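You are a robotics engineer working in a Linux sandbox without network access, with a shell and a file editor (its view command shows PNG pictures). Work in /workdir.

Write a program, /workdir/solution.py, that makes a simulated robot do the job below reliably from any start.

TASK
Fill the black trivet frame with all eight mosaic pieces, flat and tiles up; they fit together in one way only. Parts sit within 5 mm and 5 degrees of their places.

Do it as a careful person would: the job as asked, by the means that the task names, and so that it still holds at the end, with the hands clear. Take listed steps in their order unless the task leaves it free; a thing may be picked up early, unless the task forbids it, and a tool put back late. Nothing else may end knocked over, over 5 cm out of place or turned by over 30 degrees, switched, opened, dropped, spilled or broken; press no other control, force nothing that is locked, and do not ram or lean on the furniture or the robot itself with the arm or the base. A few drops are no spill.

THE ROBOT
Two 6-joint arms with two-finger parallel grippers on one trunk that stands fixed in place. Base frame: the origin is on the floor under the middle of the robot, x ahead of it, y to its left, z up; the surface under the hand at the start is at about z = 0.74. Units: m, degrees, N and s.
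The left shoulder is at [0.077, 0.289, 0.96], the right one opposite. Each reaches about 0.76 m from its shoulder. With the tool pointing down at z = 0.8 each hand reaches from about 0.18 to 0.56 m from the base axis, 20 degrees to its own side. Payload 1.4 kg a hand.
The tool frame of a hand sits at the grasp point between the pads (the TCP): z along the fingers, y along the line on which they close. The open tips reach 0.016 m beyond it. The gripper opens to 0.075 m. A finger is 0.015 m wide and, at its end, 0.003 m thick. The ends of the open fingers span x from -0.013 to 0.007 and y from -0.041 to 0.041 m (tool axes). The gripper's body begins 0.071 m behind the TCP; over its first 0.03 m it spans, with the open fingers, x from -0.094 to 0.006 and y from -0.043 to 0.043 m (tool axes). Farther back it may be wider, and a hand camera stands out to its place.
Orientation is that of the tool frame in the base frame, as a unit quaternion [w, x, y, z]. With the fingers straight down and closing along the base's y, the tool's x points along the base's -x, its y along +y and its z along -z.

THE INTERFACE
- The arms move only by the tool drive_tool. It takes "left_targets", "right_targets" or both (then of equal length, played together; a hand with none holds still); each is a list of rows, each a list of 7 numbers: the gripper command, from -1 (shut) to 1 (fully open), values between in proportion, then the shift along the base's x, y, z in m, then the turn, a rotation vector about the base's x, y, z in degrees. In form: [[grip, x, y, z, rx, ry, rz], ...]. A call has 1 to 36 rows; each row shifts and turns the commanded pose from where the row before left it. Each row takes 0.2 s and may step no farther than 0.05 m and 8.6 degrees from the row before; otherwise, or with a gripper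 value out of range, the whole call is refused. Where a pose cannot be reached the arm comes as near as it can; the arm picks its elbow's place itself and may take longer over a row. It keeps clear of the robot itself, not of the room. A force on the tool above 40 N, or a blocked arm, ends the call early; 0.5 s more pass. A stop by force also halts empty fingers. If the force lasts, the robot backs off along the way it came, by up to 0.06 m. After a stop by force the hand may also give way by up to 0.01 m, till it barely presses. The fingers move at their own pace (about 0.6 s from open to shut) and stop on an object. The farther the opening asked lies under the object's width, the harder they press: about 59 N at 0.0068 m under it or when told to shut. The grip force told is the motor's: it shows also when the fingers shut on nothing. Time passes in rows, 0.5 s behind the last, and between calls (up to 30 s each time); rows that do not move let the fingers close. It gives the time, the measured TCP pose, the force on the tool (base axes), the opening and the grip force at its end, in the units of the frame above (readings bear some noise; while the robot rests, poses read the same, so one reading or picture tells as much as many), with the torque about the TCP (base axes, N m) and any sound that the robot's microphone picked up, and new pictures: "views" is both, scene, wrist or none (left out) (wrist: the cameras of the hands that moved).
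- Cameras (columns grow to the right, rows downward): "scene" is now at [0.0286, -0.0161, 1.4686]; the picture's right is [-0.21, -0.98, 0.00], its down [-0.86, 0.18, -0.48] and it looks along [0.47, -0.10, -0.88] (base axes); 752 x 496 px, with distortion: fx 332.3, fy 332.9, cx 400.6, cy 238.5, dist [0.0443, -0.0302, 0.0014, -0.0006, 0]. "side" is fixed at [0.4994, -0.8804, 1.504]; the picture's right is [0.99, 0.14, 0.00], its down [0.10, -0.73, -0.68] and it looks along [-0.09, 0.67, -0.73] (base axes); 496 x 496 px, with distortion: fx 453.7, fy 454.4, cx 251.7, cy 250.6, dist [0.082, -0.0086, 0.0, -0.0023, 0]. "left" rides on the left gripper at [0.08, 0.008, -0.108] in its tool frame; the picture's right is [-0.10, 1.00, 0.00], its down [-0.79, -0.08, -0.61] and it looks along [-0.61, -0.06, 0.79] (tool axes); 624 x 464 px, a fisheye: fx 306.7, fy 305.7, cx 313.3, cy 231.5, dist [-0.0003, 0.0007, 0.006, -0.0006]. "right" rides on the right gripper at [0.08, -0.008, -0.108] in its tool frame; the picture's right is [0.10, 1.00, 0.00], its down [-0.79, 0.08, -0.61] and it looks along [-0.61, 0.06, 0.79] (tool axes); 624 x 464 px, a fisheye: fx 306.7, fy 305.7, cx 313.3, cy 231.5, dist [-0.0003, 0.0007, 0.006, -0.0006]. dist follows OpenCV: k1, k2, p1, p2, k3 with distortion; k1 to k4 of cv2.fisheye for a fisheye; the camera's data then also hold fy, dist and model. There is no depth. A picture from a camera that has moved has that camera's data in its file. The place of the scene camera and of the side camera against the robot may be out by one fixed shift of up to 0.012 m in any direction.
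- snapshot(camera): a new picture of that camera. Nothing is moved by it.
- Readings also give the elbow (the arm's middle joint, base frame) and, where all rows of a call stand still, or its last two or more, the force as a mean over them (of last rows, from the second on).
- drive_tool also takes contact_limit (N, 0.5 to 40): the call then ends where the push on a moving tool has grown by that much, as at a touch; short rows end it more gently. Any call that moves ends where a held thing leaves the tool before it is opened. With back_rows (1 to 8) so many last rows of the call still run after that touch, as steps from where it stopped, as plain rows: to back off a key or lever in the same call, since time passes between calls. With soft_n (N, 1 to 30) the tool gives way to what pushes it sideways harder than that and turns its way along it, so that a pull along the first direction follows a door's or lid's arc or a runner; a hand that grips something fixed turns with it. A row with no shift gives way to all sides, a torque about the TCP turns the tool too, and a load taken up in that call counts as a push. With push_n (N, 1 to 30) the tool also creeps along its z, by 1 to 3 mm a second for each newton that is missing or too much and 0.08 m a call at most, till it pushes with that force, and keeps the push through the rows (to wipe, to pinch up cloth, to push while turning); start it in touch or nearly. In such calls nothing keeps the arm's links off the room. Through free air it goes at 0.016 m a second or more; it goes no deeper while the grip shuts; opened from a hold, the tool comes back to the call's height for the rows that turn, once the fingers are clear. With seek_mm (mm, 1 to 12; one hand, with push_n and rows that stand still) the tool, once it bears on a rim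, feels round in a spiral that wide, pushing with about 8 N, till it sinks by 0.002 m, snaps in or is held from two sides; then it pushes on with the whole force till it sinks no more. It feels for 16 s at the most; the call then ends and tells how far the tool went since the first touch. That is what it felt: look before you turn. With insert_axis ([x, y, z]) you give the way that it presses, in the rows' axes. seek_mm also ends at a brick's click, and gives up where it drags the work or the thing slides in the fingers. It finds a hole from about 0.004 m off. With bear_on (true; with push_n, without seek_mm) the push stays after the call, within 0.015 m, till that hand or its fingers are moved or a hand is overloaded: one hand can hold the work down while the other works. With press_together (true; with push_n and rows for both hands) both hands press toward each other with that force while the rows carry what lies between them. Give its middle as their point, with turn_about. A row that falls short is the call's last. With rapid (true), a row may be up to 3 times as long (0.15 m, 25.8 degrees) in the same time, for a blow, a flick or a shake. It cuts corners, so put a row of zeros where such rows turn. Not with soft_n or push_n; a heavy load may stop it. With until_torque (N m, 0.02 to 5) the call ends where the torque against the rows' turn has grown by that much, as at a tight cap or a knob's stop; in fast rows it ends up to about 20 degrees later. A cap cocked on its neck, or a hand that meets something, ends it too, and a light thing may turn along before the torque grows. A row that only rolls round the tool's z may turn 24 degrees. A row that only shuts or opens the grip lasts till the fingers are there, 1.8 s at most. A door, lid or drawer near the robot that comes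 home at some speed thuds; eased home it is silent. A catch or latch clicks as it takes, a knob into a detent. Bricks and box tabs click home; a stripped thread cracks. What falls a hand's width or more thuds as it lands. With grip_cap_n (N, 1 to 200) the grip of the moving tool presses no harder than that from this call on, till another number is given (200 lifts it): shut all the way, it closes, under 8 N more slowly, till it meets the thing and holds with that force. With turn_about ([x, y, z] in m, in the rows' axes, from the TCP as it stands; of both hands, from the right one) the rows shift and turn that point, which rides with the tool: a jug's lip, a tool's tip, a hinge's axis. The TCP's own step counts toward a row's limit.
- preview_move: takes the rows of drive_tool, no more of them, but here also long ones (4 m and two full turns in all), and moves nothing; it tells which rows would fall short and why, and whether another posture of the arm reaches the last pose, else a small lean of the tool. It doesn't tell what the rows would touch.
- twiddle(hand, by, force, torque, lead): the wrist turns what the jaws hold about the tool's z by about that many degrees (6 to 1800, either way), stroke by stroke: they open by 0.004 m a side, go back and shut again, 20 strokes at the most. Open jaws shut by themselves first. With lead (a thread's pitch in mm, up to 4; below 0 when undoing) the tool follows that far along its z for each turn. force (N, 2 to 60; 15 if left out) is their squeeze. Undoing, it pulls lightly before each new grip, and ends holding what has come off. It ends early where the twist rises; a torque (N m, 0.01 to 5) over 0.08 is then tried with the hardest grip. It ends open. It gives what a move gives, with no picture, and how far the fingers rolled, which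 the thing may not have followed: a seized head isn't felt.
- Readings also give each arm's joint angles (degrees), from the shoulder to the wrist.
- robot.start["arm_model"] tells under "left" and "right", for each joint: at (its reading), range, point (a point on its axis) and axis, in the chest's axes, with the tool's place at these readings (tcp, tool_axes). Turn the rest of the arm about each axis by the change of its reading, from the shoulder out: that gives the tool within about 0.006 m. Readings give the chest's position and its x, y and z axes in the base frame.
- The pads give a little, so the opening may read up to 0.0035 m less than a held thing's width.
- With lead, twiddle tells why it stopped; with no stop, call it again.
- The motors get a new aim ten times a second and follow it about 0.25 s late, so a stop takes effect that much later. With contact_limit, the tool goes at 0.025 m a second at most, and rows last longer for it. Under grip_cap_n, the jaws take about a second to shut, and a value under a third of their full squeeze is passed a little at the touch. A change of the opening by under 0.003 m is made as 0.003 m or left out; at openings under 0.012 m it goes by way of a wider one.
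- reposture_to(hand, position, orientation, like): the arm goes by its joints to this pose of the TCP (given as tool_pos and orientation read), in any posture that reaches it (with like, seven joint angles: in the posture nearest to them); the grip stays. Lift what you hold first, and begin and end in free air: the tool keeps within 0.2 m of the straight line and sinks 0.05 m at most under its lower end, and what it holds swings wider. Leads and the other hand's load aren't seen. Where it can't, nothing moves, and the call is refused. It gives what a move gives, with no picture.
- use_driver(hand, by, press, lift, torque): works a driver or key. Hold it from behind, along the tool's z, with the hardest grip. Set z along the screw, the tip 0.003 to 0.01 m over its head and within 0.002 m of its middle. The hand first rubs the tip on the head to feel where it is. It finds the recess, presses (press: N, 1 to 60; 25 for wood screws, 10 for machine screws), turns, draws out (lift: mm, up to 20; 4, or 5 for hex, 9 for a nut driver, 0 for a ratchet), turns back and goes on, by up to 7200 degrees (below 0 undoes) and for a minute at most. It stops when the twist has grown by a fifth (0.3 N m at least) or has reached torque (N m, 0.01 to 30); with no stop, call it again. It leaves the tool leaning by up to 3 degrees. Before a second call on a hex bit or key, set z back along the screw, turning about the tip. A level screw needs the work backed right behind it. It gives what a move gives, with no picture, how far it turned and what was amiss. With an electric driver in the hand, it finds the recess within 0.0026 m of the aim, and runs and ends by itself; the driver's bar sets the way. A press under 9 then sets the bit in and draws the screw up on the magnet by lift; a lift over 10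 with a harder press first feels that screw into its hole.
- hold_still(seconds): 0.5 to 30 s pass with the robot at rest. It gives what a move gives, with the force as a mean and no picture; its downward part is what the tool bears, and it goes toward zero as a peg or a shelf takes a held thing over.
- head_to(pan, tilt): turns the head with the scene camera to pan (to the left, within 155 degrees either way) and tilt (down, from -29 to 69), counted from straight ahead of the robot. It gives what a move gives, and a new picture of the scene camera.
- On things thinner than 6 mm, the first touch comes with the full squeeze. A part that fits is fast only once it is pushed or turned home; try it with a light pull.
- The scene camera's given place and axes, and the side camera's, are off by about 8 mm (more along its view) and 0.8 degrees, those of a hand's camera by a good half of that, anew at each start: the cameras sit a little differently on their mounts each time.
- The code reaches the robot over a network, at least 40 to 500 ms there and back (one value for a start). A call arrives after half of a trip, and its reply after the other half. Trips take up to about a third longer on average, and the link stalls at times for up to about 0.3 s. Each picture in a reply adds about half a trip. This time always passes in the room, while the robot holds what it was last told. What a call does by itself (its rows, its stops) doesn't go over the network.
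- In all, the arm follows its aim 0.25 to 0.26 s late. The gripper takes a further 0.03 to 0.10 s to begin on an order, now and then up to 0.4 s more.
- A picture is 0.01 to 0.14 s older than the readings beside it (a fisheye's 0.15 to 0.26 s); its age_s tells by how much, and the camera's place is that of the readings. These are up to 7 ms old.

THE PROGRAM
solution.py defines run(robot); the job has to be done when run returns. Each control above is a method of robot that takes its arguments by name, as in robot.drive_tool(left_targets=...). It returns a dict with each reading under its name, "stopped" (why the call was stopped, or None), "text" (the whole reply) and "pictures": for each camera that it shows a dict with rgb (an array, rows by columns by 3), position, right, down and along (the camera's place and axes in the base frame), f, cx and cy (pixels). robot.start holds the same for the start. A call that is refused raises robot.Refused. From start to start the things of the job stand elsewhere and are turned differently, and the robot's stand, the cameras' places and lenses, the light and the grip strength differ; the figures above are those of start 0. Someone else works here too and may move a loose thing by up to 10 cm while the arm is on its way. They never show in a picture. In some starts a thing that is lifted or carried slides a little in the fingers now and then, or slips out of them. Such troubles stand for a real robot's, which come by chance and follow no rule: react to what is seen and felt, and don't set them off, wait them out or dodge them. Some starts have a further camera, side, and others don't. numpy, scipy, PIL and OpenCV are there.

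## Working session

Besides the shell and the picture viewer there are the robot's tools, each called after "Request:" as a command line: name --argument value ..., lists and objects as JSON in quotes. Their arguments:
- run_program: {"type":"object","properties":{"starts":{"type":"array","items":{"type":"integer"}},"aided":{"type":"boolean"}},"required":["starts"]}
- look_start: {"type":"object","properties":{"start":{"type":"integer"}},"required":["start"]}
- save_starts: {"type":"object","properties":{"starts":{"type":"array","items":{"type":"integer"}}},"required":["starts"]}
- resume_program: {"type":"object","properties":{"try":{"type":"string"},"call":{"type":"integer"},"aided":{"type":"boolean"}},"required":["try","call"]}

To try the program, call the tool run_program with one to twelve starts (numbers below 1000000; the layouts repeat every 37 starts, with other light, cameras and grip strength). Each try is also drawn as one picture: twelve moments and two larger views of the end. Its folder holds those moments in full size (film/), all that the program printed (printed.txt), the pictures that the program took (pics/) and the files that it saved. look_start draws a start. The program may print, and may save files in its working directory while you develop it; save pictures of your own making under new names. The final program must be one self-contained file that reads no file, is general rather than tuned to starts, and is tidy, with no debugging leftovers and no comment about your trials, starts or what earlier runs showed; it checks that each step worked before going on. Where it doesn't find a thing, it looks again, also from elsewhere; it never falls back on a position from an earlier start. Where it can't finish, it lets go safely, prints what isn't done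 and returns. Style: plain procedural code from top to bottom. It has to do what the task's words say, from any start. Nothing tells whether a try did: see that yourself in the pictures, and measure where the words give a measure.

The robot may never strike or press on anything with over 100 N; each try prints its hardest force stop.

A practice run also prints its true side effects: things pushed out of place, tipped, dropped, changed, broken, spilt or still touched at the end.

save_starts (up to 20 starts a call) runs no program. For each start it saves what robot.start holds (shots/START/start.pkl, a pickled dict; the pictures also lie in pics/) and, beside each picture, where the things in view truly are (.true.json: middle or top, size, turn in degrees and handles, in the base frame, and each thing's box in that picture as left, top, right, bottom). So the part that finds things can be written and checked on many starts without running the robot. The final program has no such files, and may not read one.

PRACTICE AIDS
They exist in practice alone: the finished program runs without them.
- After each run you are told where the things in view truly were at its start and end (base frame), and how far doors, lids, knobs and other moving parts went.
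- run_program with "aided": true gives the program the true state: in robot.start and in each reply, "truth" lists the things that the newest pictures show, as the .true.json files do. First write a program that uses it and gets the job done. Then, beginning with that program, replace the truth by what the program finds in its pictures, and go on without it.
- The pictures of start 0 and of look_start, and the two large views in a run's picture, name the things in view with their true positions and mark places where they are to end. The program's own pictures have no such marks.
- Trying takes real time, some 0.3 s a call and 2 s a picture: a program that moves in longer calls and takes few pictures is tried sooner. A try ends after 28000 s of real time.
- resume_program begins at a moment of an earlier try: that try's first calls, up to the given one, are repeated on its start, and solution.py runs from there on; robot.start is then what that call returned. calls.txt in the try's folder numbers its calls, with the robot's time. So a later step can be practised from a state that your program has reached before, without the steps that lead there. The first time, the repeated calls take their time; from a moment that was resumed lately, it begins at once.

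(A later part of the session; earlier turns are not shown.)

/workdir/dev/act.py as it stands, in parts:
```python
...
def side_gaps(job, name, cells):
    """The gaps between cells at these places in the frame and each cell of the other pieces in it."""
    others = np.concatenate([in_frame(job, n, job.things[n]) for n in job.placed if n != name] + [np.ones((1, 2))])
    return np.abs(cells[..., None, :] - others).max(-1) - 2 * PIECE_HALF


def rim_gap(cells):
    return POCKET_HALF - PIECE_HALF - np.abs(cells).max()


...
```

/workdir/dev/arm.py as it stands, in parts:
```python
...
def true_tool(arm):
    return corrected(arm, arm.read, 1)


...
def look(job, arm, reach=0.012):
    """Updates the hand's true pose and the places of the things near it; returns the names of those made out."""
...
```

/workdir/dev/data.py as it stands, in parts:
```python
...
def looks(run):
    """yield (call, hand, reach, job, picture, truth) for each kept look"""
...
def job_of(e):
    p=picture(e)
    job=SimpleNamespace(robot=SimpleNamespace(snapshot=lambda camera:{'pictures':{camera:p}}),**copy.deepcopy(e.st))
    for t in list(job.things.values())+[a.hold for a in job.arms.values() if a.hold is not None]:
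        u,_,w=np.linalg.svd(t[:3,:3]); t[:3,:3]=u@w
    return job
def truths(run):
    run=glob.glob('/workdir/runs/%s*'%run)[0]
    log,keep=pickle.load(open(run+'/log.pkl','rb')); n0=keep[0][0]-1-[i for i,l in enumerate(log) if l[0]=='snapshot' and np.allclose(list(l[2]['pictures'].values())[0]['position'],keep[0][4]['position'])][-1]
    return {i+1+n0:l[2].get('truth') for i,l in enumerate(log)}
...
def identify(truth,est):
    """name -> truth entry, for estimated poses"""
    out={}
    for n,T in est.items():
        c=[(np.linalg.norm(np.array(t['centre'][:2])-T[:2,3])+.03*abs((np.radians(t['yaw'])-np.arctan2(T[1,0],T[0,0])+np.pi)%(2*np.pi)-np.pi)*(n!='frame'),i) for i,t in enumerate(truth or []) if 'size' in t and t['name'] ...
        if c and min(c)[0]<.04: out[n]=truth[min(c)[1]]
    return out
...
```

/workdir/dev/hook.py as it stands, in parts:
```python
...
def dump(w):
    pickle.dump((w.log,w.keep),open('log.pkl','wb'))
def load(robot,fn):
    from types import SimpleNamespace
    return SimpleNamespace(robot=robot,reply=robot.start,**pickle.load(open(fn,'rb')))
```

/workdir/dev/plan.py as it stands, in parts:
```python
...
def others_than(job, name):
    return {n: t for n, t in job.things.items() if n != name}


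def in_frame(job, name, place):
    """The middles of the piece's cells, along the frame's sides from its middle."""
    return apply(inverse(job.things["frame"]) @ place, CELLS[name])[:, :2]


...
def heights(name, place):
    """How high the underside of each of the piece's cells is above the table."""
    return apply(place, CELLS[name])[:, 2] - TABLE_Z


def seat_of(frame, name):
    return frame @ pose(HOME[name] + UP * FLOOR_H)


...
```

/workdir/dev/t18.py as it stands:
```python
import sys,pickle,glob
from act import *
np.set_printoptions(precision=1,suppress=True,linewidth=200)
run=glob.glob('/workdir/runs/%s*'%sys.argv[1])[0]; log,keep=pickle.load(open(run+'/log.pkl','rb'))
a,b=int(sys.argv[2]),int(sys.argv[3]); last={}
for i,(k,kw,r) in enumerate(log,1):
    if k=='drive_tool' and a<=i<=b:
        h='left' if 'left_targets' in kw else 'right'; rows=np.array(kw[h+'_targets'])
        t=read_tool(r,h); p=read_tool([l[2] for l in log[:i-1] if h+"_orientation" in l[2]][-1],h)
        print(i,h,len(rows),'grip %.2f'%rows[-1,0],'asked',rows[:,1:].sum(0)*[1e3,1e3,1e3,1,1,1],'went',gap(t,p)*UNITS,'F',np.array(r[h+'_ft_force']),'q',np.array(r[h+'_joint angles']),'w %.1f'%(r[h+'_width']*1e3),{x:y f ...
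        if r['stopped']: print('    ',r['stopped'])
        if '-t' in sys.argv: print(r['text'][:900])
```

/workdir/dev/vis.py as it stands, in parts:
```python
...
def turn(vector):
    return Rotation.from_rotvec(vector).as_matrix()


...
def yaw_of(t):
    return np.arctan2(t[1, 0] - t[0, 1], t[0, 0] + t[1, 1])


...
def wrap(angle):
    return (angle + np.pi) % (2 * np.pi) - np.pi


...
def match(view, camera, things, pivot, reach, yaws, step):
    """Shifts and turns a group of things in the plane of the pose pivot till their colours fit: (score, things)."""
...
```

```bash
cd /workdir/runs; grep -c "at grasp" 013_*/out.txt 023_*/out.txt; grep -E "slipped|left the tool" 01*/out.txt 00*/out.txt 2>/dev/null| cut -c1-150 | head; cd ../dev; python t18.py 023_start11 180 184;  python t18.py 023_start36 229 248 | grep -E "^(23[0-2]|24[5-7])"; grep -E "plan (teal|yellow)|held (teal|yellow)" ../runs/023_start11/out.txt ../runs/023_start36/out.txt | awk -F'[][]' '($2>165&&$2<184)||($2>215&&$2<248)' | cut -c1-140
```

```text
013_start0/out.txt:10
013_start11/out.txt:7
013_start13/out.txt:5
023_start11/out.txt:15
023_start28/out.txt:10
023_start33/out.txt:11
023_start36/out.txt:14
013_start11/out.txt:   !call 97 drive_tool stopped in row 9 (left hand): the held thing left the tool; the commanded pose is now the measured one []
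013_start11/out.txt:TROUBLE teal slipped out of the fingers
180 right 2 grip -1.00 asked [0. 0. 0. 0. 0. 0.] went [ 0.8 -0.5 -0.1  0.  -0.2 -0. ] F [ 1.7  0.6 -0.4] q [ 43.5  48.8   0.   84.4  37.5  79.  -46.4] w 50.2 {}
181 right 8 grip -1.00 asked [ 0.  0. 25. -0. -0. -0.] went [-0.8 -0.4 23.1 -0.2  0.3  0.1] F [ 0.3  0.6 -3.5] q [ 43.5  46.4   0.   83.   41.5  79.  -46.4] w 50.2 {}
183 right 28 grip -1.00 asked [ 102.9 -191.1   16.1   -0.6   -1.5  -86.3] went [-10.5 -12.3  23.1   0.    0.   -0.2] F [ 0.4  0.3 -0.9] q [ 43.3  40.8   0.   87.2  42.9  79.  -46.4] w 0.0 {}
     stopped in row 4 (right hand): the held thing left the tool; the commanded pose is now the measured one
184 right 2 grip 0.63 asked [0. 0. 0. 0. 0. 0.] went [ 0.3  0.   0.2  0.1 -0.1 -0. ] F [-2.4 -2.  -0.6] q [ 43.3  40.8   0.   87.1  43.   79.  -46.4] w 60.5 {}
230 right 8 grip -1.00 asked [ 0.  0. 25. -0.  0. -0.] went [-0.4  0.5 22.6  0.1  0.3 -0.1] F [ 1.6 -0.5 -2.1] q [-29.9  40.6   0.   93.3  33.1  79.2 -51. ] w 49.9 {}
232 right 22 grip -1.00 asked [ 50.1 246.8  13.6   2.8  -2.4 -32.6] went [ 43.5 131.3  20.3   1.8  -0.8 -17. ] F [ 0.5 -0.4 -0.2] q [-11.5  36.4   0.   95.9  30.2  86.9 -16. ] w 0.0 {}
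245 right 8 grip -1.00 asked [ 0.  0. 25.  0.  0.  0.] went [-0.7  0.5 22.1  0.   0.1 -0. ] F [ 4.5 -2.4 -1.8] q [-16.3  46.5   0.   83.4  42.1  90.1  -6.4] w 49.9 {}
247 right 18 grip -1.00 asked [ 21.7 153.6  12.4   0.1  -1.4  -1.1] went [ 11.6 148.   20.5   0.7  -0.8  -0.7] F [ 1.5  0.6 -0.1] q [ 2.6 42.7  0.  85.  44.  92.2 13.2] w 0.0 {}
../runs/023_start11/out.txt:[167] plan teal right 37 lean 14 cost 1.4 direct
../runs/023_start11/out.txt:[172] plan teal right 37 lean 14 cost 1.4 direct
../runs/023_start11/out.txt:[182] held teal 46/0.99 [-0.6 -0.1  0.2 -0.1 -0.6  0.7]
../runs/023_start36/out.txt:[221] plan yellow right 25 lean 14 cost 2.3 direct
../runs/023_start36/out.txt:[223] plan yellow right 25 lean 14 cost 2.3 direct
../runs/023_start36/out.txt:[231] held yellow 30/0.88 [-1.4  0.4 -0.9 -0.9  0.2 -0. ]
../runs/023_start36/out.txt:[236] plan yellow right 24 lean 5 cost 2.2 direct
../runs/023_start36/out.txt:[238] plan yellow right 24 lean 5 cost 2.2 direct
../runs/023_start36/out.txt:[246] held yellow 30/0.95 [-0.9  0.3 -1.4 -0.6  0.7 -0.4]
```

```bash
cd /workdir/dev; cat > t19.py <<'E'
# truth of pieces relative to frame at given calls
import sys
from act import *
from data import *
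np.set_printoptions(precision=1,suppress=True,linewidth=200)
run=sys.argv[1]; TR=truths(run); names=sys.argv[2].split(','); a,b=int(sys.argv[3]),int(sys.argv[4])
for e in looks(run):
    if a<=e.n<=b:
        tr=identify(TR[e.n],e.st['things'])
        if 'frame' not in tr: continue
        f=tr['frame']; y=yaw_of(e.st['things']['frame']); fy=y+wrap(4*(np.radians(f['yaw'])-y))/4
        out=[]
        for n in names:
            if n in tr:
                t=tr[n]; d=turn(-UP*fy)@(np.array(t['centre'])-[*f['centre'][:2],.756])-HOME[n]
                out.append('%s %s yaw %.1f tilt %.1f'%(n,d*1e3,np.degrees(wrap(np.radians(t['yaw'])-fy)),t['tilt']))
        print(e.n,' | '.join(out))
E
python t19.py 023_start28 white,blue 335 463; grep -E "askew white|seated\? white|push|askew blue|home|enter" ../runs/023_start28/out.txt | awk -F'[][]' '$2>325' | cut -c1-130
```

```text
335 white [-1.3  0.3  0. ] yaw 0.0 tilt 0.0
339 white [-0.3  0.2  0. ] yaw 0.0 tilt 0.0
343 white [-0.4 -0.8  0. ] yaw 0.0 tilt 0.0
346 white [-0.4 -0.8  0. ] yaw 0.0 tilt 0.0 | blue [ 1.6 -2.3  0. ] yaw 0.0 tilt 0.0
348 white [-0.4 -0.8  0. ] yaw 0.0 tilt 0.0 | blue [ 1.6 -2.3  0. ] yaw 0.0 tilt 0.0
350 white [-0.4 -0.8  0. ] yaw 0.0 tilt 0.0 | blue [ 1.6 -2.3  0. ] yaw 0.0 tilt 0.0
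352 white [-0.4 -0.8  0. ] yaw 0.0 tilt 0.0 | blue [ 1.6 -2.3  0. ] yaw 0.0 tilt 0.0
354 white [-0.4 -0.8  0. ] yaw 0.0 tilt 0.0 | blue [ 1.6 -2.3  0. ] yaw 0.0 tilt 0.0
361 white [-0.4 -0.8  0. ] yaw 0.0 tilt 0.0 | blue [ 1.6 -2.3  0. ] yaw 0.0 tilt 0.0
363 white [-0.4 -0.8  0. ] yaw 0.0 tilt 0.0 | blue [ 1.6 -2.3  0. ] yaw 0.0 tilt 0.0
365 white [-0.4 -0.8  0. ] yaw 0.0 tilt 0.0 | blue [ 1.6 -2.3  0. ] yaw 0.0 tilt 0.0
367 white [-0.4 -0.8  0. ] yaw 0.0 tilt 0.0 | blue [ 1.6 -2.3  0. ] yaw 0.0 tilt 0.0
370 white [-0.4 -0.8  0. ] yaw 0.0 tilt 0.0 | blue [ 1.6 -2.3  0. ] yaw 0.0 tilt 0.0
372 white [-0.4 -0.8  0. ] yaw 0.0 tilt 0.0 | blue [ 1.6 -2.3  0. ] yaw 0.0 tilt 0.0
378 white [-0.4 -0.8  0. ] yaw 0.0 tilt 0.0 | blue [ 1.6 -2.3  0. ] yaw 0.0 tilt 0.0
380 white [-0.4 -0.8  0. ] yaw 0.0 tilt 0.0 | blue [ 1.6 -2.3  0. ] yaw 0.0 tilt 0.0
382 white [-0.4 -0.8  0. ] yaw 0.0 tilt 0.0 | blue [ 1.6 -2.3  0. ] yaw 0.0 tilt 0.0
384 white [-0.4 -0.8  0. ] yaw 0.0 tilt 0.0 | blue [ 1.6 -2.3  0. ] yaw 0.0 tilt 0.0
387 white [-0.4 -0.8  0. ] yaw 0.0 tilt 0.0 | blue [ 1.6 -2.3  0. ] yaw 0.0 tilt 0.0
389 white [-0.4 -0.8  0. ] yaw 0.0 tilt 0.0 | blue [ 1.6 -2.3  0. ] yaw 0.0 tilt 0.0
396 white [-0.4 -0.8  0. ] yaw 0.0 tilt 0.0 | blue [ 1.6 -2.3  0. ] yaw 0.0 tilt 0.0
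398 white [-0.4 -0.8  0. ] yaw 0.0 tilt 0.0 | blue [ 1.6 -2.3  0. ] yaw 0.0 tilt 0.0
400 white [-0.4 -0.8  0. ] yaw 0.0 tilt 0.0 | blue [ 1.6 -2.3  0. ] yaw 0.0 tilt 0.0
402 white [-0.4 -0.8  0. ] yaw 0.0 tilt 0.0 | blue [ 1.6 -2.3  0. ] yaw 0.0 tilt 0.0
404 white [-0.4 -0.8  0. ] yaw 0.0 tilt 0.0 | blue [ 1.6 -2.3  0. ] yaw 0.0 tilt 0.0
410 white [-0.4 -0.8  0. ] yaw 0.0 tilt 0.0 | blue [ 1.6 -2.3  0. ] yaw 0.0 tilt 0.0
412 white [-0.4 -0.8  0. ] yaw 0.0 tilt 0.0 | blue [ 1.6 -2.3  0. ] yaw 0.0 tilt 0.0
414 white [-0.4 -0.8  0. ] yaw 0.0 tilt 0.0 | blue [ 1.6 -2.3  0. ] yaw 0.0 tilt 0.0
417 white [-0.4 -0.8  0. ] yaw 0.0 tilt 0.0 | blue [ 1.6 -2.3  0. ] yaw 0.0 tilt 0.0
420 white [-0.4 -0.8  0. ] yaw 0.0 tilt 0.0 | blue [ 1.6 -2.3  0. ] yaw 0.0 tilt 0.0
422 white [-0.4 -0.8  0. ] yaw 0.0 tilt 0.0 | blue [ 1.6 -2.3  0. ] yaw 0.0 tilt 0.0
429 white [-0.4 -0.8  0. ] yaw 0.0 tilt 0.0 | blue [ 1.6 -2.3  0. ] yaw 0.0 tilt 0.0
431 white [-0.4 -0.8  0. ] yaw 0.0 tilt 0.0 | blue [ 1.6 -2.3  0. ] yaw 0.0 tilt 0.0
433 white [-0.4 -0.8  0. ] yaw 0.0 tilt 0.0 | blue [ 1.6 -2.3  0. ] yaw 0.0 tilt 0.0
435 white [-0.4 -0.8  0. ] yaw 0.0 tilt 0.0 | blue [ 1.6 -2.3  0. ] yaw 0.0 tilt 0.0
443 white [0.7 0.  0. ] yaw 0.0 tilt 0.0 | blue [ 1.7 -1.3  0. ] yaw 0.0 tilt 0.0
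445 white [0.7 0.  0. ] yaw 0.0 tilt 0.0 | blue [ 1.7 -1.3  0. ] yaw 0.0 tilt 0.0
447 white [0.7 0.  0. ] yaw 0.0 tilt 0.0 | blue [ 1.7 -1.3  0. ] yaw 0.0 tilt 0.0
450 white [0.7 0.  0. ] yaw 0.0 tilt 0.0 | blue [ 1.7 -1.3  0. ] yaw 0.0 tilt 0.0
452 white [0.7 0.  0. ] yaw 0.0 tilt 0.0 | blue [ 1.7 -1.3  0. ] yaw 0.0 tilt 0.0
460 white [0.7 0.  0. ] yaw 0.0 tilt 0.0 | blue [ 1.7 -1.3  0. ] yaw 0.0 tilt 0.0
462 white [0.7 0.  0. ] yaw 0.0 tilt 0.0 | blue [ 1.7 -1.3  0. ] yaw 0.0 tilt 0.0
[330]   enter 0 free -11.6 of 3.4 off [15.   4.4 39.8 -0.5 -3.6  1.3] levels [41.2 39.6 38.  38.5]
[333]   enter 1 free 3.5 of 3.5 off [ 0.1  0.6 29.4 -0.3 -0.1  0.6] levels [29.4 29.4 29.4 29.5]
[335]   enter 2 free 3.0 of 3.3 off [ 0.2  1.7 19.6 -0.2 -0.1  0.5] levels [19.6 19.6 19.6 19.7]
[335]   home 0 rim -4.2 off 7.0 depth 1.6 levels [19.6 19.6 19.6 19.7]
[339]   home 1 rim 0.8 off 2.0 depth 0.1 levels [17.6 18.2 18.7 18.6]
[343]   home 2 rim 2.5 off 0.3 depth 1.3 levels [19.1 19.3 19.4 19.5]
[346] askew blue 0.95 heights [9.4 9.3 9.2 9.5]
[348] askew white 0.88 heights [13.7 10.2  9.3  8.5]
[348] askew blue 1.00 heights [8.3 7.7 7.  6.9]
[348]   seated? white [ 1.8 -1.1  3.1  2.8 -7.5 -0.2]
[350] askew white 0.86 heights [18.1 13.9 12.1 10.3]
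[350] askew blue 1.00 heights [8.1 7.5 7.  6.9]
[350]   seated? white [ 1.4  0.2  6.2  5.1 -8.8  0.9]
[358]   push white at [ 1.   1.6  0.7  0.3 -0.   0. ] by [-4.   0.3  0. ] tool z [  8.7  -0.1 -99.6]
[359]   pushed [ 0.4  1.6  0.5  0.5 -1.1 -0. ]
[361] askew white 0.95 heights [8.9 8.7 8.3 8. ]
[361]   seated? white [ 0.1 -1.3  0.5  0.8 -0.4 -0.1]
[363] askew white 0.95 heights [12.6  9.3  8.7  8.2]
[363] askew blue 0.98 heights [8.  7.4 6.7 6.6]
[363]   seated? white [ 2.2 -1.3  2.4  2.1 -7.2 -0. ]
[365] askew white 0.94 heights [13.7  9.5  8.9  8.4]
[365] askew blue 0.95 heights [8.1 7.4 6.6 6.8]
[365]   seated? white [ 2.5 -1.1  3.   2.3 -9.1  0.1]
[375]   push white at [ 0.4  0.3 -0.5 -0.  -0.  -0.1] by [2.  0.3 0. ] tool z [ 15.3  -3.3 -98.8]
[376]   pushed [ 2.5  0.6 -0.1 -0.  -0.2 -0.1]
[378] askew white 0.88 heights [8.5 8.2 8.2 8.2]
[378]   seated? white [ 0.1 -0.6  0.4  0.1 -0.6 -0.2]
[380] askew white 0.85 heights [14.1 10.3  9.3  8.4]
[380] askew blue 0.98 heights [8.1 7.7 7.4 7.3]
[380]   seated? white [ 2.  -1.   3.3  3.2 -8.2  0. ]
[382] askew white 0.94 heights [13.6  9.2  8.8  8.3]
[382] askew blue 0.94 heights [8.3 7.7 7.  7.5]
[382]   seated? white [ 2.4 -1.1  2.9  2.2 -9.4  0. ]
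[393]   push white at [ 0.3  0.1 -1.1 -0.   0.   0.1] by [-2.8 -2.9  0. ] tool z [  8.7   0.2 -99.6]
[394]   pushed [-2.  -2.2  0.9  0.1 -0.1 -0.2]
[396] askew white 0.99 heights [7.9 8.  8.3 8.5]
[396]   seated? white [-0.1 -1.4  0.2 -0.6  0.3  0.1]
[398] askew white 0.92 heights [13.1  9.5  8.9  8.3]
[398] askew blue 0.96 heights [8.  7.4 6.7 6.4]
[398]   seated? white [ 2.3 -1.1  2.7  2.4 -7.7  0. ]
[400] askew white 1.00 heights [7.8 7.7 7.9 8.2]
[407]   push white at [ 1.8  0.  -0.9 -0.2 -0.1 -0.2] by [2.  0.3 0. ] tool z [ 15.3  -3.3 -98.8]
[408]   pushed [ 2.5  0.6 -0.9 -0.2 -0.1  0. ]
[412] askew white 0.88 heights [14.7 10.3  9.3  8.3]
[412] askew blue 0.97 heights [8.  7.6 7.1 7.1]
[412]   seated? white [ 2.5 -0.6  3.5  3.6 -9.1  0.7]
[426]   push white at [-0.4  0.4 -0.8 -0.1  0.3 -0. ] by [-2.7 -2.9  0. ] tool z [  8.7   0.2 -99.6]
[427]   pushed [-4.3 -3.6 -1.1 -0.1  0.5 -0.3]
[429] askew white 0.86 heights [12.5 12.4  9.4  6.3]
[429]   seated? white [0.1 0.4 1.4 6.7 0.9 0.4]
[431] askew white 0.98 heights [12.8  9.   8.5  7.9]
[431] askew blue 0.99 heights [8.2 7.4 6.7 6.9]
[431]   seated? white [ 2.7 -1.1  2.4  2.3 -8.1  0.5]
[440]   push white at [ 3.3  2.1  1.   0.5 -0.2  0.2] by [2.  0.3 0. ] tool z [ 15.3  -3.2 -98.8]
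[441]   pushed [3.8 2.  0.5 0.6 0.3 0.2]
[443] askew white 0.94 heights [14.3 12.3 11.   9.7]
[443]   seated? white [ 1.5  1.8  4.   3.5 -3.8  0.8]
[445] askew white 0.97 heights [12.4  8.2  7.9  7.6]
[445] askew blue 0.96 heights [8.2 7.9 7.5 7.7]
[445]   seated? white [ 3.5 -0.8  2.   1.9 -9.1  0.6]
[457]   push white at [ 2.   1.1  0.9  0.2 -0.1  0.1] by [3.5 1.9 0. ] tool z [  8.7  -1.1 -99.6]
[458]   pushed [ 2.4  1.8  1.  -0.2  0.5  0.2]
[460] askew white 0.93 heights [8.5 8.8 8.7 8.6]
[460]   seated? white [ 1.1  0.3  0.5  0.2  0.6 -0.1]
[462] askew white 0.97 heights [7.2 6.1 6.6 7.2]
[462] askew blue 0.98 heights [8.2 7.9 7.6 7.7]
[462]   seated? white [ 2.4 -1.3 -0.8 -0.9 -2.6  0. ]
```

```bash
cd /workdir/dev; python t19.py 023_start33 blue,white,red,orange 280 344;  grep -E "plan|askew blue|seated\? blue|push|home|enter" ../runs/023_start33/out.txt | awk -F'[][]' '$2>265' | cut -c1-130
```

```text
282 white [-1.1  2.4  0. ] yaw 0.0 tilt 0.0 | red [-2.3 -1.2  0. ] yaw 0.0 tilt 0.0 | orange [-1.9  1.3  0. ] yaw -1.0 tilt 0.0
284 white [-1.1  2.4  0. ] yaw 0.0 tilt 0.0 | red [-2.3 -1.2  0. ] yaw 0.0 tilt 0.0 | orange [-1.9  1.3  0. ] yaw -1.0 tilt 0.0
288 white [-1.   1.5  0. ] yaw -1.0 tilt 0.0 | red [ 1.8 -1.8  0. ] yaw 0.0 tilt 0.0 | orange [ 1.4 -0.3  0. ] yaw 0.0 tilt 0.0
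292 white [-0.7 -0.5  0. ] yaw 0.0 tilt 0.0 | red [ 1.8 -1.8  0. ] yaw 0.0 tilt 0.0 | orange [ 1.4 -0.3  0. ] yaw 0.0 tilt 0.0
295 blue [ 1.5 -1.2  0. ] yaw 1.0 tilt 0.0 | white [-0.6 -1.5  0. ] yaw 0.0 tilt 0.0 | red [ 1.8 -1.8  0. ] yaw 0.0 tilt 0.0 | orange [ 1.6 -2.3  0. ] yaw 0.0 tilt 0.0
297 blue [ 1.5 -1.2  0. ] yaw 1.0 tilt 0.0 | white [-0.6 -1.5  0. ] yaw 0.0 tilt 0.0 | red [ 1.8 -1.8  0. ] yaw 0.0 tilt 0.0 | orange [ 1.6 -2.3  0. ] yaw 0.0 tilt 0.0
299 blue [ 1.5 -1.2  0. ] yaw 1.0 tilt 0.0 | white [-0.6 -1.5  0. ] yaw 0.0 tilt 0.0 | red [ 1.8 -1.8  0. ] yaw 0.0 tilt 0.0 | orange [ 1.6 -2.3  0. ] yaw 0.0 tilt 0.0
301 blue [ 1.5 -1.2  0. ] yaw 1.0 tilt 0.0 | white [-0.6 -1.5  0. ] yaw 0.0 tilt 0.0 | red [ 1.8 -1.8  0. ] yaw 0.0 tilt 0.0 | orange [ 1.6 -2.3  0. ] yaw 0.0 tilt 0.0
304 blue [ 1.5 -1.2  0. ] yaw 1.0 tilt 0.0 | white [-0.6 -1.5  0. ] yaw 0.0 tilt 0.0 | red [ 1.8 -1.8  0. ] yaw 0.0 tilt 0.0 | orange [ 1.6 -2.3  0. ] yaw 0.0 tilt 0.0
306 blue [ 1.5 -1.2  0. ] yaw 1.0 tilt 0.0 | white [-0.6 -1.5  0. ] yaw 0.0 tilt 0.0 | red [ 1.8 -1.8  0. ] yaw 0.0 tilt 0.0 | orange [ 1.6 -2.3  0. ] yaw 0.0 tilt 0.0
308 blue [ 1.5 -1.2  0. ] yaw 1.0 tilt 0.0 | white [-0.6 -1.5  0. ] yaw 0.0 tilt 0.0 | red [ 1.8 -1.8  0. ] yaw 0.0 tilt 0.0 | orange [ 1.6 -2.3  0. ] yaw 0.0 tilt 0.0
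315 blue [ 1.5 -1.2  0. ] yaw 1.0 tilt 0.0 | white [-0.6 -1.5  0. ] yaw 0.0 tilt 0.0 | red [ 1.8 -1.8  0. ] yaw 0.0 tilt 0.0 | orange [ 1.6 -2.3  0. ] yaw 0.0 tilt 0.0
318 blue [ 1.5 -1.2  0. ] yaw 1.0 tilt 0.0 | white [-0.6 -1.5  0. ] yaw 0.0 tilt 0.0 | red [ 1.8 -1.8  0. ] yaw 0.0 tilt 0.0 | orange [ 1.6 -2.3  0. ] yaw 0.0 tilt 0.0
320 blue [ 1.5 -1.2  0. ] yaw 1.0 tilt 0.0 | white [-0.6 -1.5  0. ] yaw 0.0 tilt 0.0 | red [ 1.8 -1.8  0. ] yaw 0.0 tilt 0.0 | orange [ 1.6 -2.3  0. ] yaw 0.0 tilt 0.0
322 blue [ 1.5 -1.2  0. ] yaw 1.0 tilt 0.0 | white [-0.6 -1.5  0. ] yaw 0.0 tilt 0.0 | red [ 1.8 -1.8  0. ] yaw 0.0 tilt 0.0 | orange [ 1.6 -2.3  0. ] yaw 0.0 tilt 0.0
325 blue [ 1.5 -1.2  0. ] yaw 1.0 tilt 0.0 | white [-0.6 -1.5  0. ] yaw 0.0 tilt 0.0 | red [ 1.8 -1.8  0. ] yaw 0.0 tilt 0.0 | orange [ 1.6 -2.3  0. ] yaw 0.0 tilt 0.0
328 blue [ 1.5 -1.2  0. ] yaw 1.0 tilt 0.0 | white [-0.6 -1.5  0. ] yaw 0.0 tilt 0.0 | red [ 1.8 -1.8  0. ] yaw 0.0 tilt 0.0 | orange [ 1.6 -2.3  0. ] yaw 0.0 tilt 0.0
331 blue [ 1.5 -1.2  0. ] yaw 1.0 tilt 0.0 | white [-0.6 -1.5  0. ] yaw 0.0 tilt 0.0 | red [ 1.8 -1.8  0. ] yaw 0.0 tilt 0.0 | orange [ 1.6 -2.3  0. ] yaw 0.0 tilt 0.0
339 blue [-0.5 -1.4  0. ] yaw 0.0 tilt 0.0 | white [-0.6 -1.5  0. ] yaw 0.0 tilt 0.0 | red [ 1.8 -1.8  0. ] yaw 0.0 tilt 0.0 | orange [-1.5 -1.7  0. ] yaw 1.0 tilt 0.0
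341 blue [-0.5 -1.4  0. ] yaw 0.0 tilt 0.0 | white [-0.6 -1.5  0. ] yaw 0.0 tilt 0.0 | red [ 1.8 -1.8  0. ] yaw 0.0 tilt 0.0 | orange [-1.5 -1.7  0. ] yaw 1.0 tilt 0.0
343 blue [-0.5 -1.4  0. ] yaw 0.0 tilt 0.0 | white [-0.6 -1.5  0. ] yaw 0.0 tilt 0.0 | red [ 1.8 -1.8  0. ] yaw 0.0 tilt 0.0 | orange [-1.5 -1.7  0. ] yaw 1.0 tilt 0.0
[267] plan blue right 39 lean 28 cost 4.5 direct
[269] plan blue right 39 lean 28 cost 4.2 direct
[278]   enter 0 free 4.3 of 3.3 off [-0.1 -8.1 34.2 -1.4  0.3  0.5] levels [34.6 34.5 34.5 33.8]
[282]   enter 1 free 2.8 of 3.2 off [ 0.5  0.8 31.3  0.2  0.2 -0.2] levels [31.4 31.3 31.2 31.3]
[284]   enter 2 free 2.6 of 3.2 off [-0.5  0.7 20.1  0.3  0.5 -0.2] levels [20.3 20.  19.8 19.9]
[284]   home 0 rim -3.5 off 6.3 depth 3.4 levels [20.3 20.  19.8 19.9]
[288]   home 1 rim -0.6 off 3.4 depth 0.4 levels [17.5 17.6 17.7 17.2]
[292]   home 2 rim 1.9 off 0.9 depth 0.6 levels [17.2 17.4 17.6 17.5]
[295] askew blue 0.91 heights [6.5 6.6 6.8 6.6]
[295]   seated? blue [ 0.6  1.2 -1.4 -0.3 -0.3  0.5]
[297] askew blue 0.90 heights [13.3 12.5 11.7 12.2]
[297]   seated? blue [-6.1  2.   4.8  1.4  1.6  0.7]
[299] askew blue 0.87 heights [17.  15.6 14.2 15.2]
[299]   seated? blue [-9.6  2.6  8.1  2.5  2.8  0.9]
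[312]   push blue at [ 0.7  0.7  0.   0.3  0.1 -0.1] by [0.2 2.  0. ] tool z [ 21.8   5.7 -97.4]
[313]   pushed [ 0.7  1.7 -0.2  0.1  0.1  0. ]
[315] askew blue 0.97 heights [8.1 8.2 8.3 8.1]
[315]   seated? blue [-1.2  1.7  0.1 -0.4 -0.2  0.6]
[318] askew blue 0.89 heights [11.9 11.3 10.8 11.1]
[318]   seated? blue [-4.8  1.7  3.5  1.   1.1  0.8]
[320] askew blue 0.88 heights [15.9 14.7 13.6 14.4]
[320]   seated? blue [-8.4  2.3  7.1  2.1  2.3  1. ]
[336]   push blue at [ 2.9  0.8  3.7 -0.  -0.4 -0.1] by [ 5.4 -2.6  0. ] tool z [ 62.8  18.8 -75.5]
[337]   pushed [ 4.1 -1.6  3.3  0.   0.3 -0.2]
[339] askew blue 0.86 heights [8.7 8.5 8.3 8.3]
[339]   seated? blue [ 0.1  0.9  0.5 -0.   0.4 -0.5]
[341] askew blue 0.92 heights [6.6 6.9 7.1 5.4]
[341]   seated? blue [ 2.   0.6 -2.  -3.9 -0.1 -0. ]
[343] askew blue 0.74 heights [11.3 10.7 10.2  9.4]
[343]   seated? blue [-2.3  1.   2.4 -1.5  1.5  0.5]
```

```bash
cd /workdir/dev; cat > t20.py <<'E'
import sys,pickle
from act import *
from data import *
np.set_printoptions(precision=1,suppress=True,linewidth=200)
rows=[]
for run in sys.argv[2:]:
  TR=truths(run)
  for e in looks(run):
    job=job_of(e); arm=job.arms[e.hand]
    if arm.held or 'frame' not in job.things or np.linalg.norm(gap(job.things['frame'],arm.read)[:2])>.11: continue
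    names=[n for n in PIECES if n in job.things and (n in job.placed or n in job.askew)]
    if not names or 'frame' not in look(job,arm,e.reach): continue
    tr=identify(TR[e.n],job.things); camera=true_tool(arm)@arm.mount
    for n in names:
        if n not in tr: continue
        others=others_than(job,n); g=seat_of(job.things['frame'],n)
        g=match(arm.view,camera,{n:g},g,0.006,[0.],0.0015)[1][n] if n not in job.placed else job.things[n]
        _,f,q=fit(arm.view,camera,{n:g},{'camera':FIXED,n:ON_TABLE},others)
        _,f2,q2=fit(arm.view,camera,{n:job.things[n]},{'camera':FIXED,n:ANYHOW},others)
        c=in_frame(job,n,f[n]); v=f[n][:3,3]-camera[:3,3]
        rows.append((run,e.n,n,tr[n]['tilt'],tr[n]['centre'][2]*1e3-756,q[n][0],q[n][1],q2[n][1],heights(n,f2[n]).max()*1e3,rim_gap(c)*1e3,side_gaps(job,n,c).min()*1e3,np.abs(c-SOLVED[n][:,:2]).max()*1e3,np.linalg.norm(v)*100,np.degrees(np.arctan2(np.hypot(*v[:2]),-v[2]))))
pickle.dump(rows,open(sys.argv[1],'wb'))
E
(python t20.py /tmp/a.pkl 023_start36 023_start11 & python t20.py /tmp/b.pkl 023_start28 023_start33; wait); cat > t21.py <<'E'
import pickle,numpy as np,sys
np.set_printoptions(precision=2,suppress=True,linewidth=200)
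R=sum((pickle.load(open(f,'rb')) for f in sys.argv[1:]),[]); X=np.array([r[3:] for r in R],float)
bad=(X[:,0]>1)|(X[:,1]>1.5); ok=~bad&(X[:,2]>=15)
print('cols count flat free hmax rim side off dist angle'); print(ok.sum())
for p in (0,1,5,50,95,99,100): print(p,np.percentile(X[ok,2:],p,0),'diff %.2f'%np.percentile(X[ok,4]-X[ok,3],p))
for r,x in zip(R,X):
    if (x[0]>1 or x[1]>1.5): print('BAD',r[:3],x)
for r,x,o in zip(R,X,ok):
    if o and (x[3]<.7 or x[4]-x[3]>.12 or min(x[6],x[7])<-1.5): print('good',r[:3],x[2:])
E
python t21.py /tmp/a.pkl /tmp/b.pkl | head -90
```

```text
cols count flat free hmax rim side off dist angle
614
0 [ 15.     0.2    0.63   5.1  -15.41  -2.4    0.17  10.77   1.8 ] diff -0.36
1 [17.13  0.74  0.75  6.02 -0.76 -1.68  0.33 14.45  5.72] diff -0.24
5 [26.    0.83  0.8   7.16 -0.38 -0.46  0.54 16.44 13.08] diff -0.12
50 [51.    0.95  0.96  8.56  0.81 -0.    1.46 20.6  33.15] diff 0.00
95 [60.    1.    1.   14.38 28.28  0.59  2.69 25.16 55.02] diff 0.07
99 [  60.      1.      1.     17.84   28.83 1014.23    3.42   26.84   60.99] diff 0.13
100 [  60.      1.      1.     26.4    28.97 1030.21   16.41   29.18   64.8 ] diff 0.69
BAD ('023_start36', 253, 'yellow') [ 9.    4.   36.    0.42  0.97 15.   23.67 -1.49  3.79 21.83 38.97]
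BAD ('023_start36', 255, 'yellow') [ 9.    4.   36.    0.38  0.92 13.68 19.14  0.35  7.86 17.22 38.55]
BAD ('023_start36', 424, 'blue') [ 6.    3.   48.    0.59  0.92 14.97 -5.49  0.14  6.49 20.37 34.05]
BAD ('023_start36', 426, 'blue') [ 6.    3.   47.    0.56  0.87 18.22 -6.13  0.26  7.13 23.04 35.41]
BAD ('023_start36', 438, 'blue') [ 6.    3.   48.    0.61  0.88 19.38 -6.27  0.11  7.27 23.18 35.64]
BAD ('023_start36', 440, 'blue') [ 6.    3.   47.    0.6   0.93 14.77 -6.53  0.41  7.53 23.28 35.53]
BAD ('023_start36', 452, 'blue') [ 5.    3.   48.    0.77  0.89 16.53 -3.78  1.05  4.78 19.73 20.76]
BAD ('023_start36', 454, 'blue') [ 5.    3.   48.    0.62  0.87 16.3  -5.71  0.26  6.71 23.17 34.95]
BAD ('023_start11', 45, 'white') [  16.      1.     29.      0.33    0.91   19.6    -9.67 1024.67   10.67   30.95   54.87]
good ('023_start36', 452, 'green') [15.    0.96  0.93  9.49  1.22 -1.7   1.59 18.6   7.34]
good ('023_start11', 59, 'white') [  45.      0.2     0.85    8.94  -15.41 1018.93   16.41   29.18   55.09]
good ('023_start11', 61, 'white') [  38.      0.28    0.96    9.34  -15.02 1030.21   16.21   27.85   63.09]
good ('023_start28', 288, 'orange') [60.    0.95  0.96  8.15 24.32 -1.56  2.68 18.03 33.19]
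good ('023_start28', 288, 'teal') [36.    0.74  0.87 10.76  5.72 -2.09  5.45 15.68 15.78]
good ('023_start28', 288, 'grey') [29.    0.88  0.86  8.54  2.94 -2.05  2.47 15.71 16.18]
good ('023_start28', 316, 'orange') [52.    0.93  0.94  8.27 26.59 -2.17  1.8  16.48 28.7 ]
good ('023_start28', 316, 'teal') [60.    0.98  0.91 10.47  0.81 -2.18  2.27 19.61 42.53]
good ('023_start28', 316, 'green') [28.    0.89  0.87 11.29  1.01 -2.4   2.37 17.83 35.87]
good ('023_start33', 301, 'blue') [48.    0.7   0.93 14.47  2.32  0.58  1.58 21.75 27.28]
good ('023_start33', 306, 'red') [60.    0.81  0.94 11.51 -0.77  0.25  1.77 18.68 32.13]
good ('023_start33', 322, 'blue') [48.    0.75  0.9  12.92  1.89  0.34  1.64 21.4  26.21]
good ('023_start33', 325, 'grey') [46.    0.9   0.9   8.01  1.07 -2.08  0.33 18.67 47.86]
good ('023_start33', 328, 'red') [54.    0.81  0.94 10.51 -0.52  0.12  1.52 22.44 29.64]
good ('023_start33', 328, 'blue') [48.    0.65  0.88 14.18  1.85  0.36  1.72 21.81 26.54]
```

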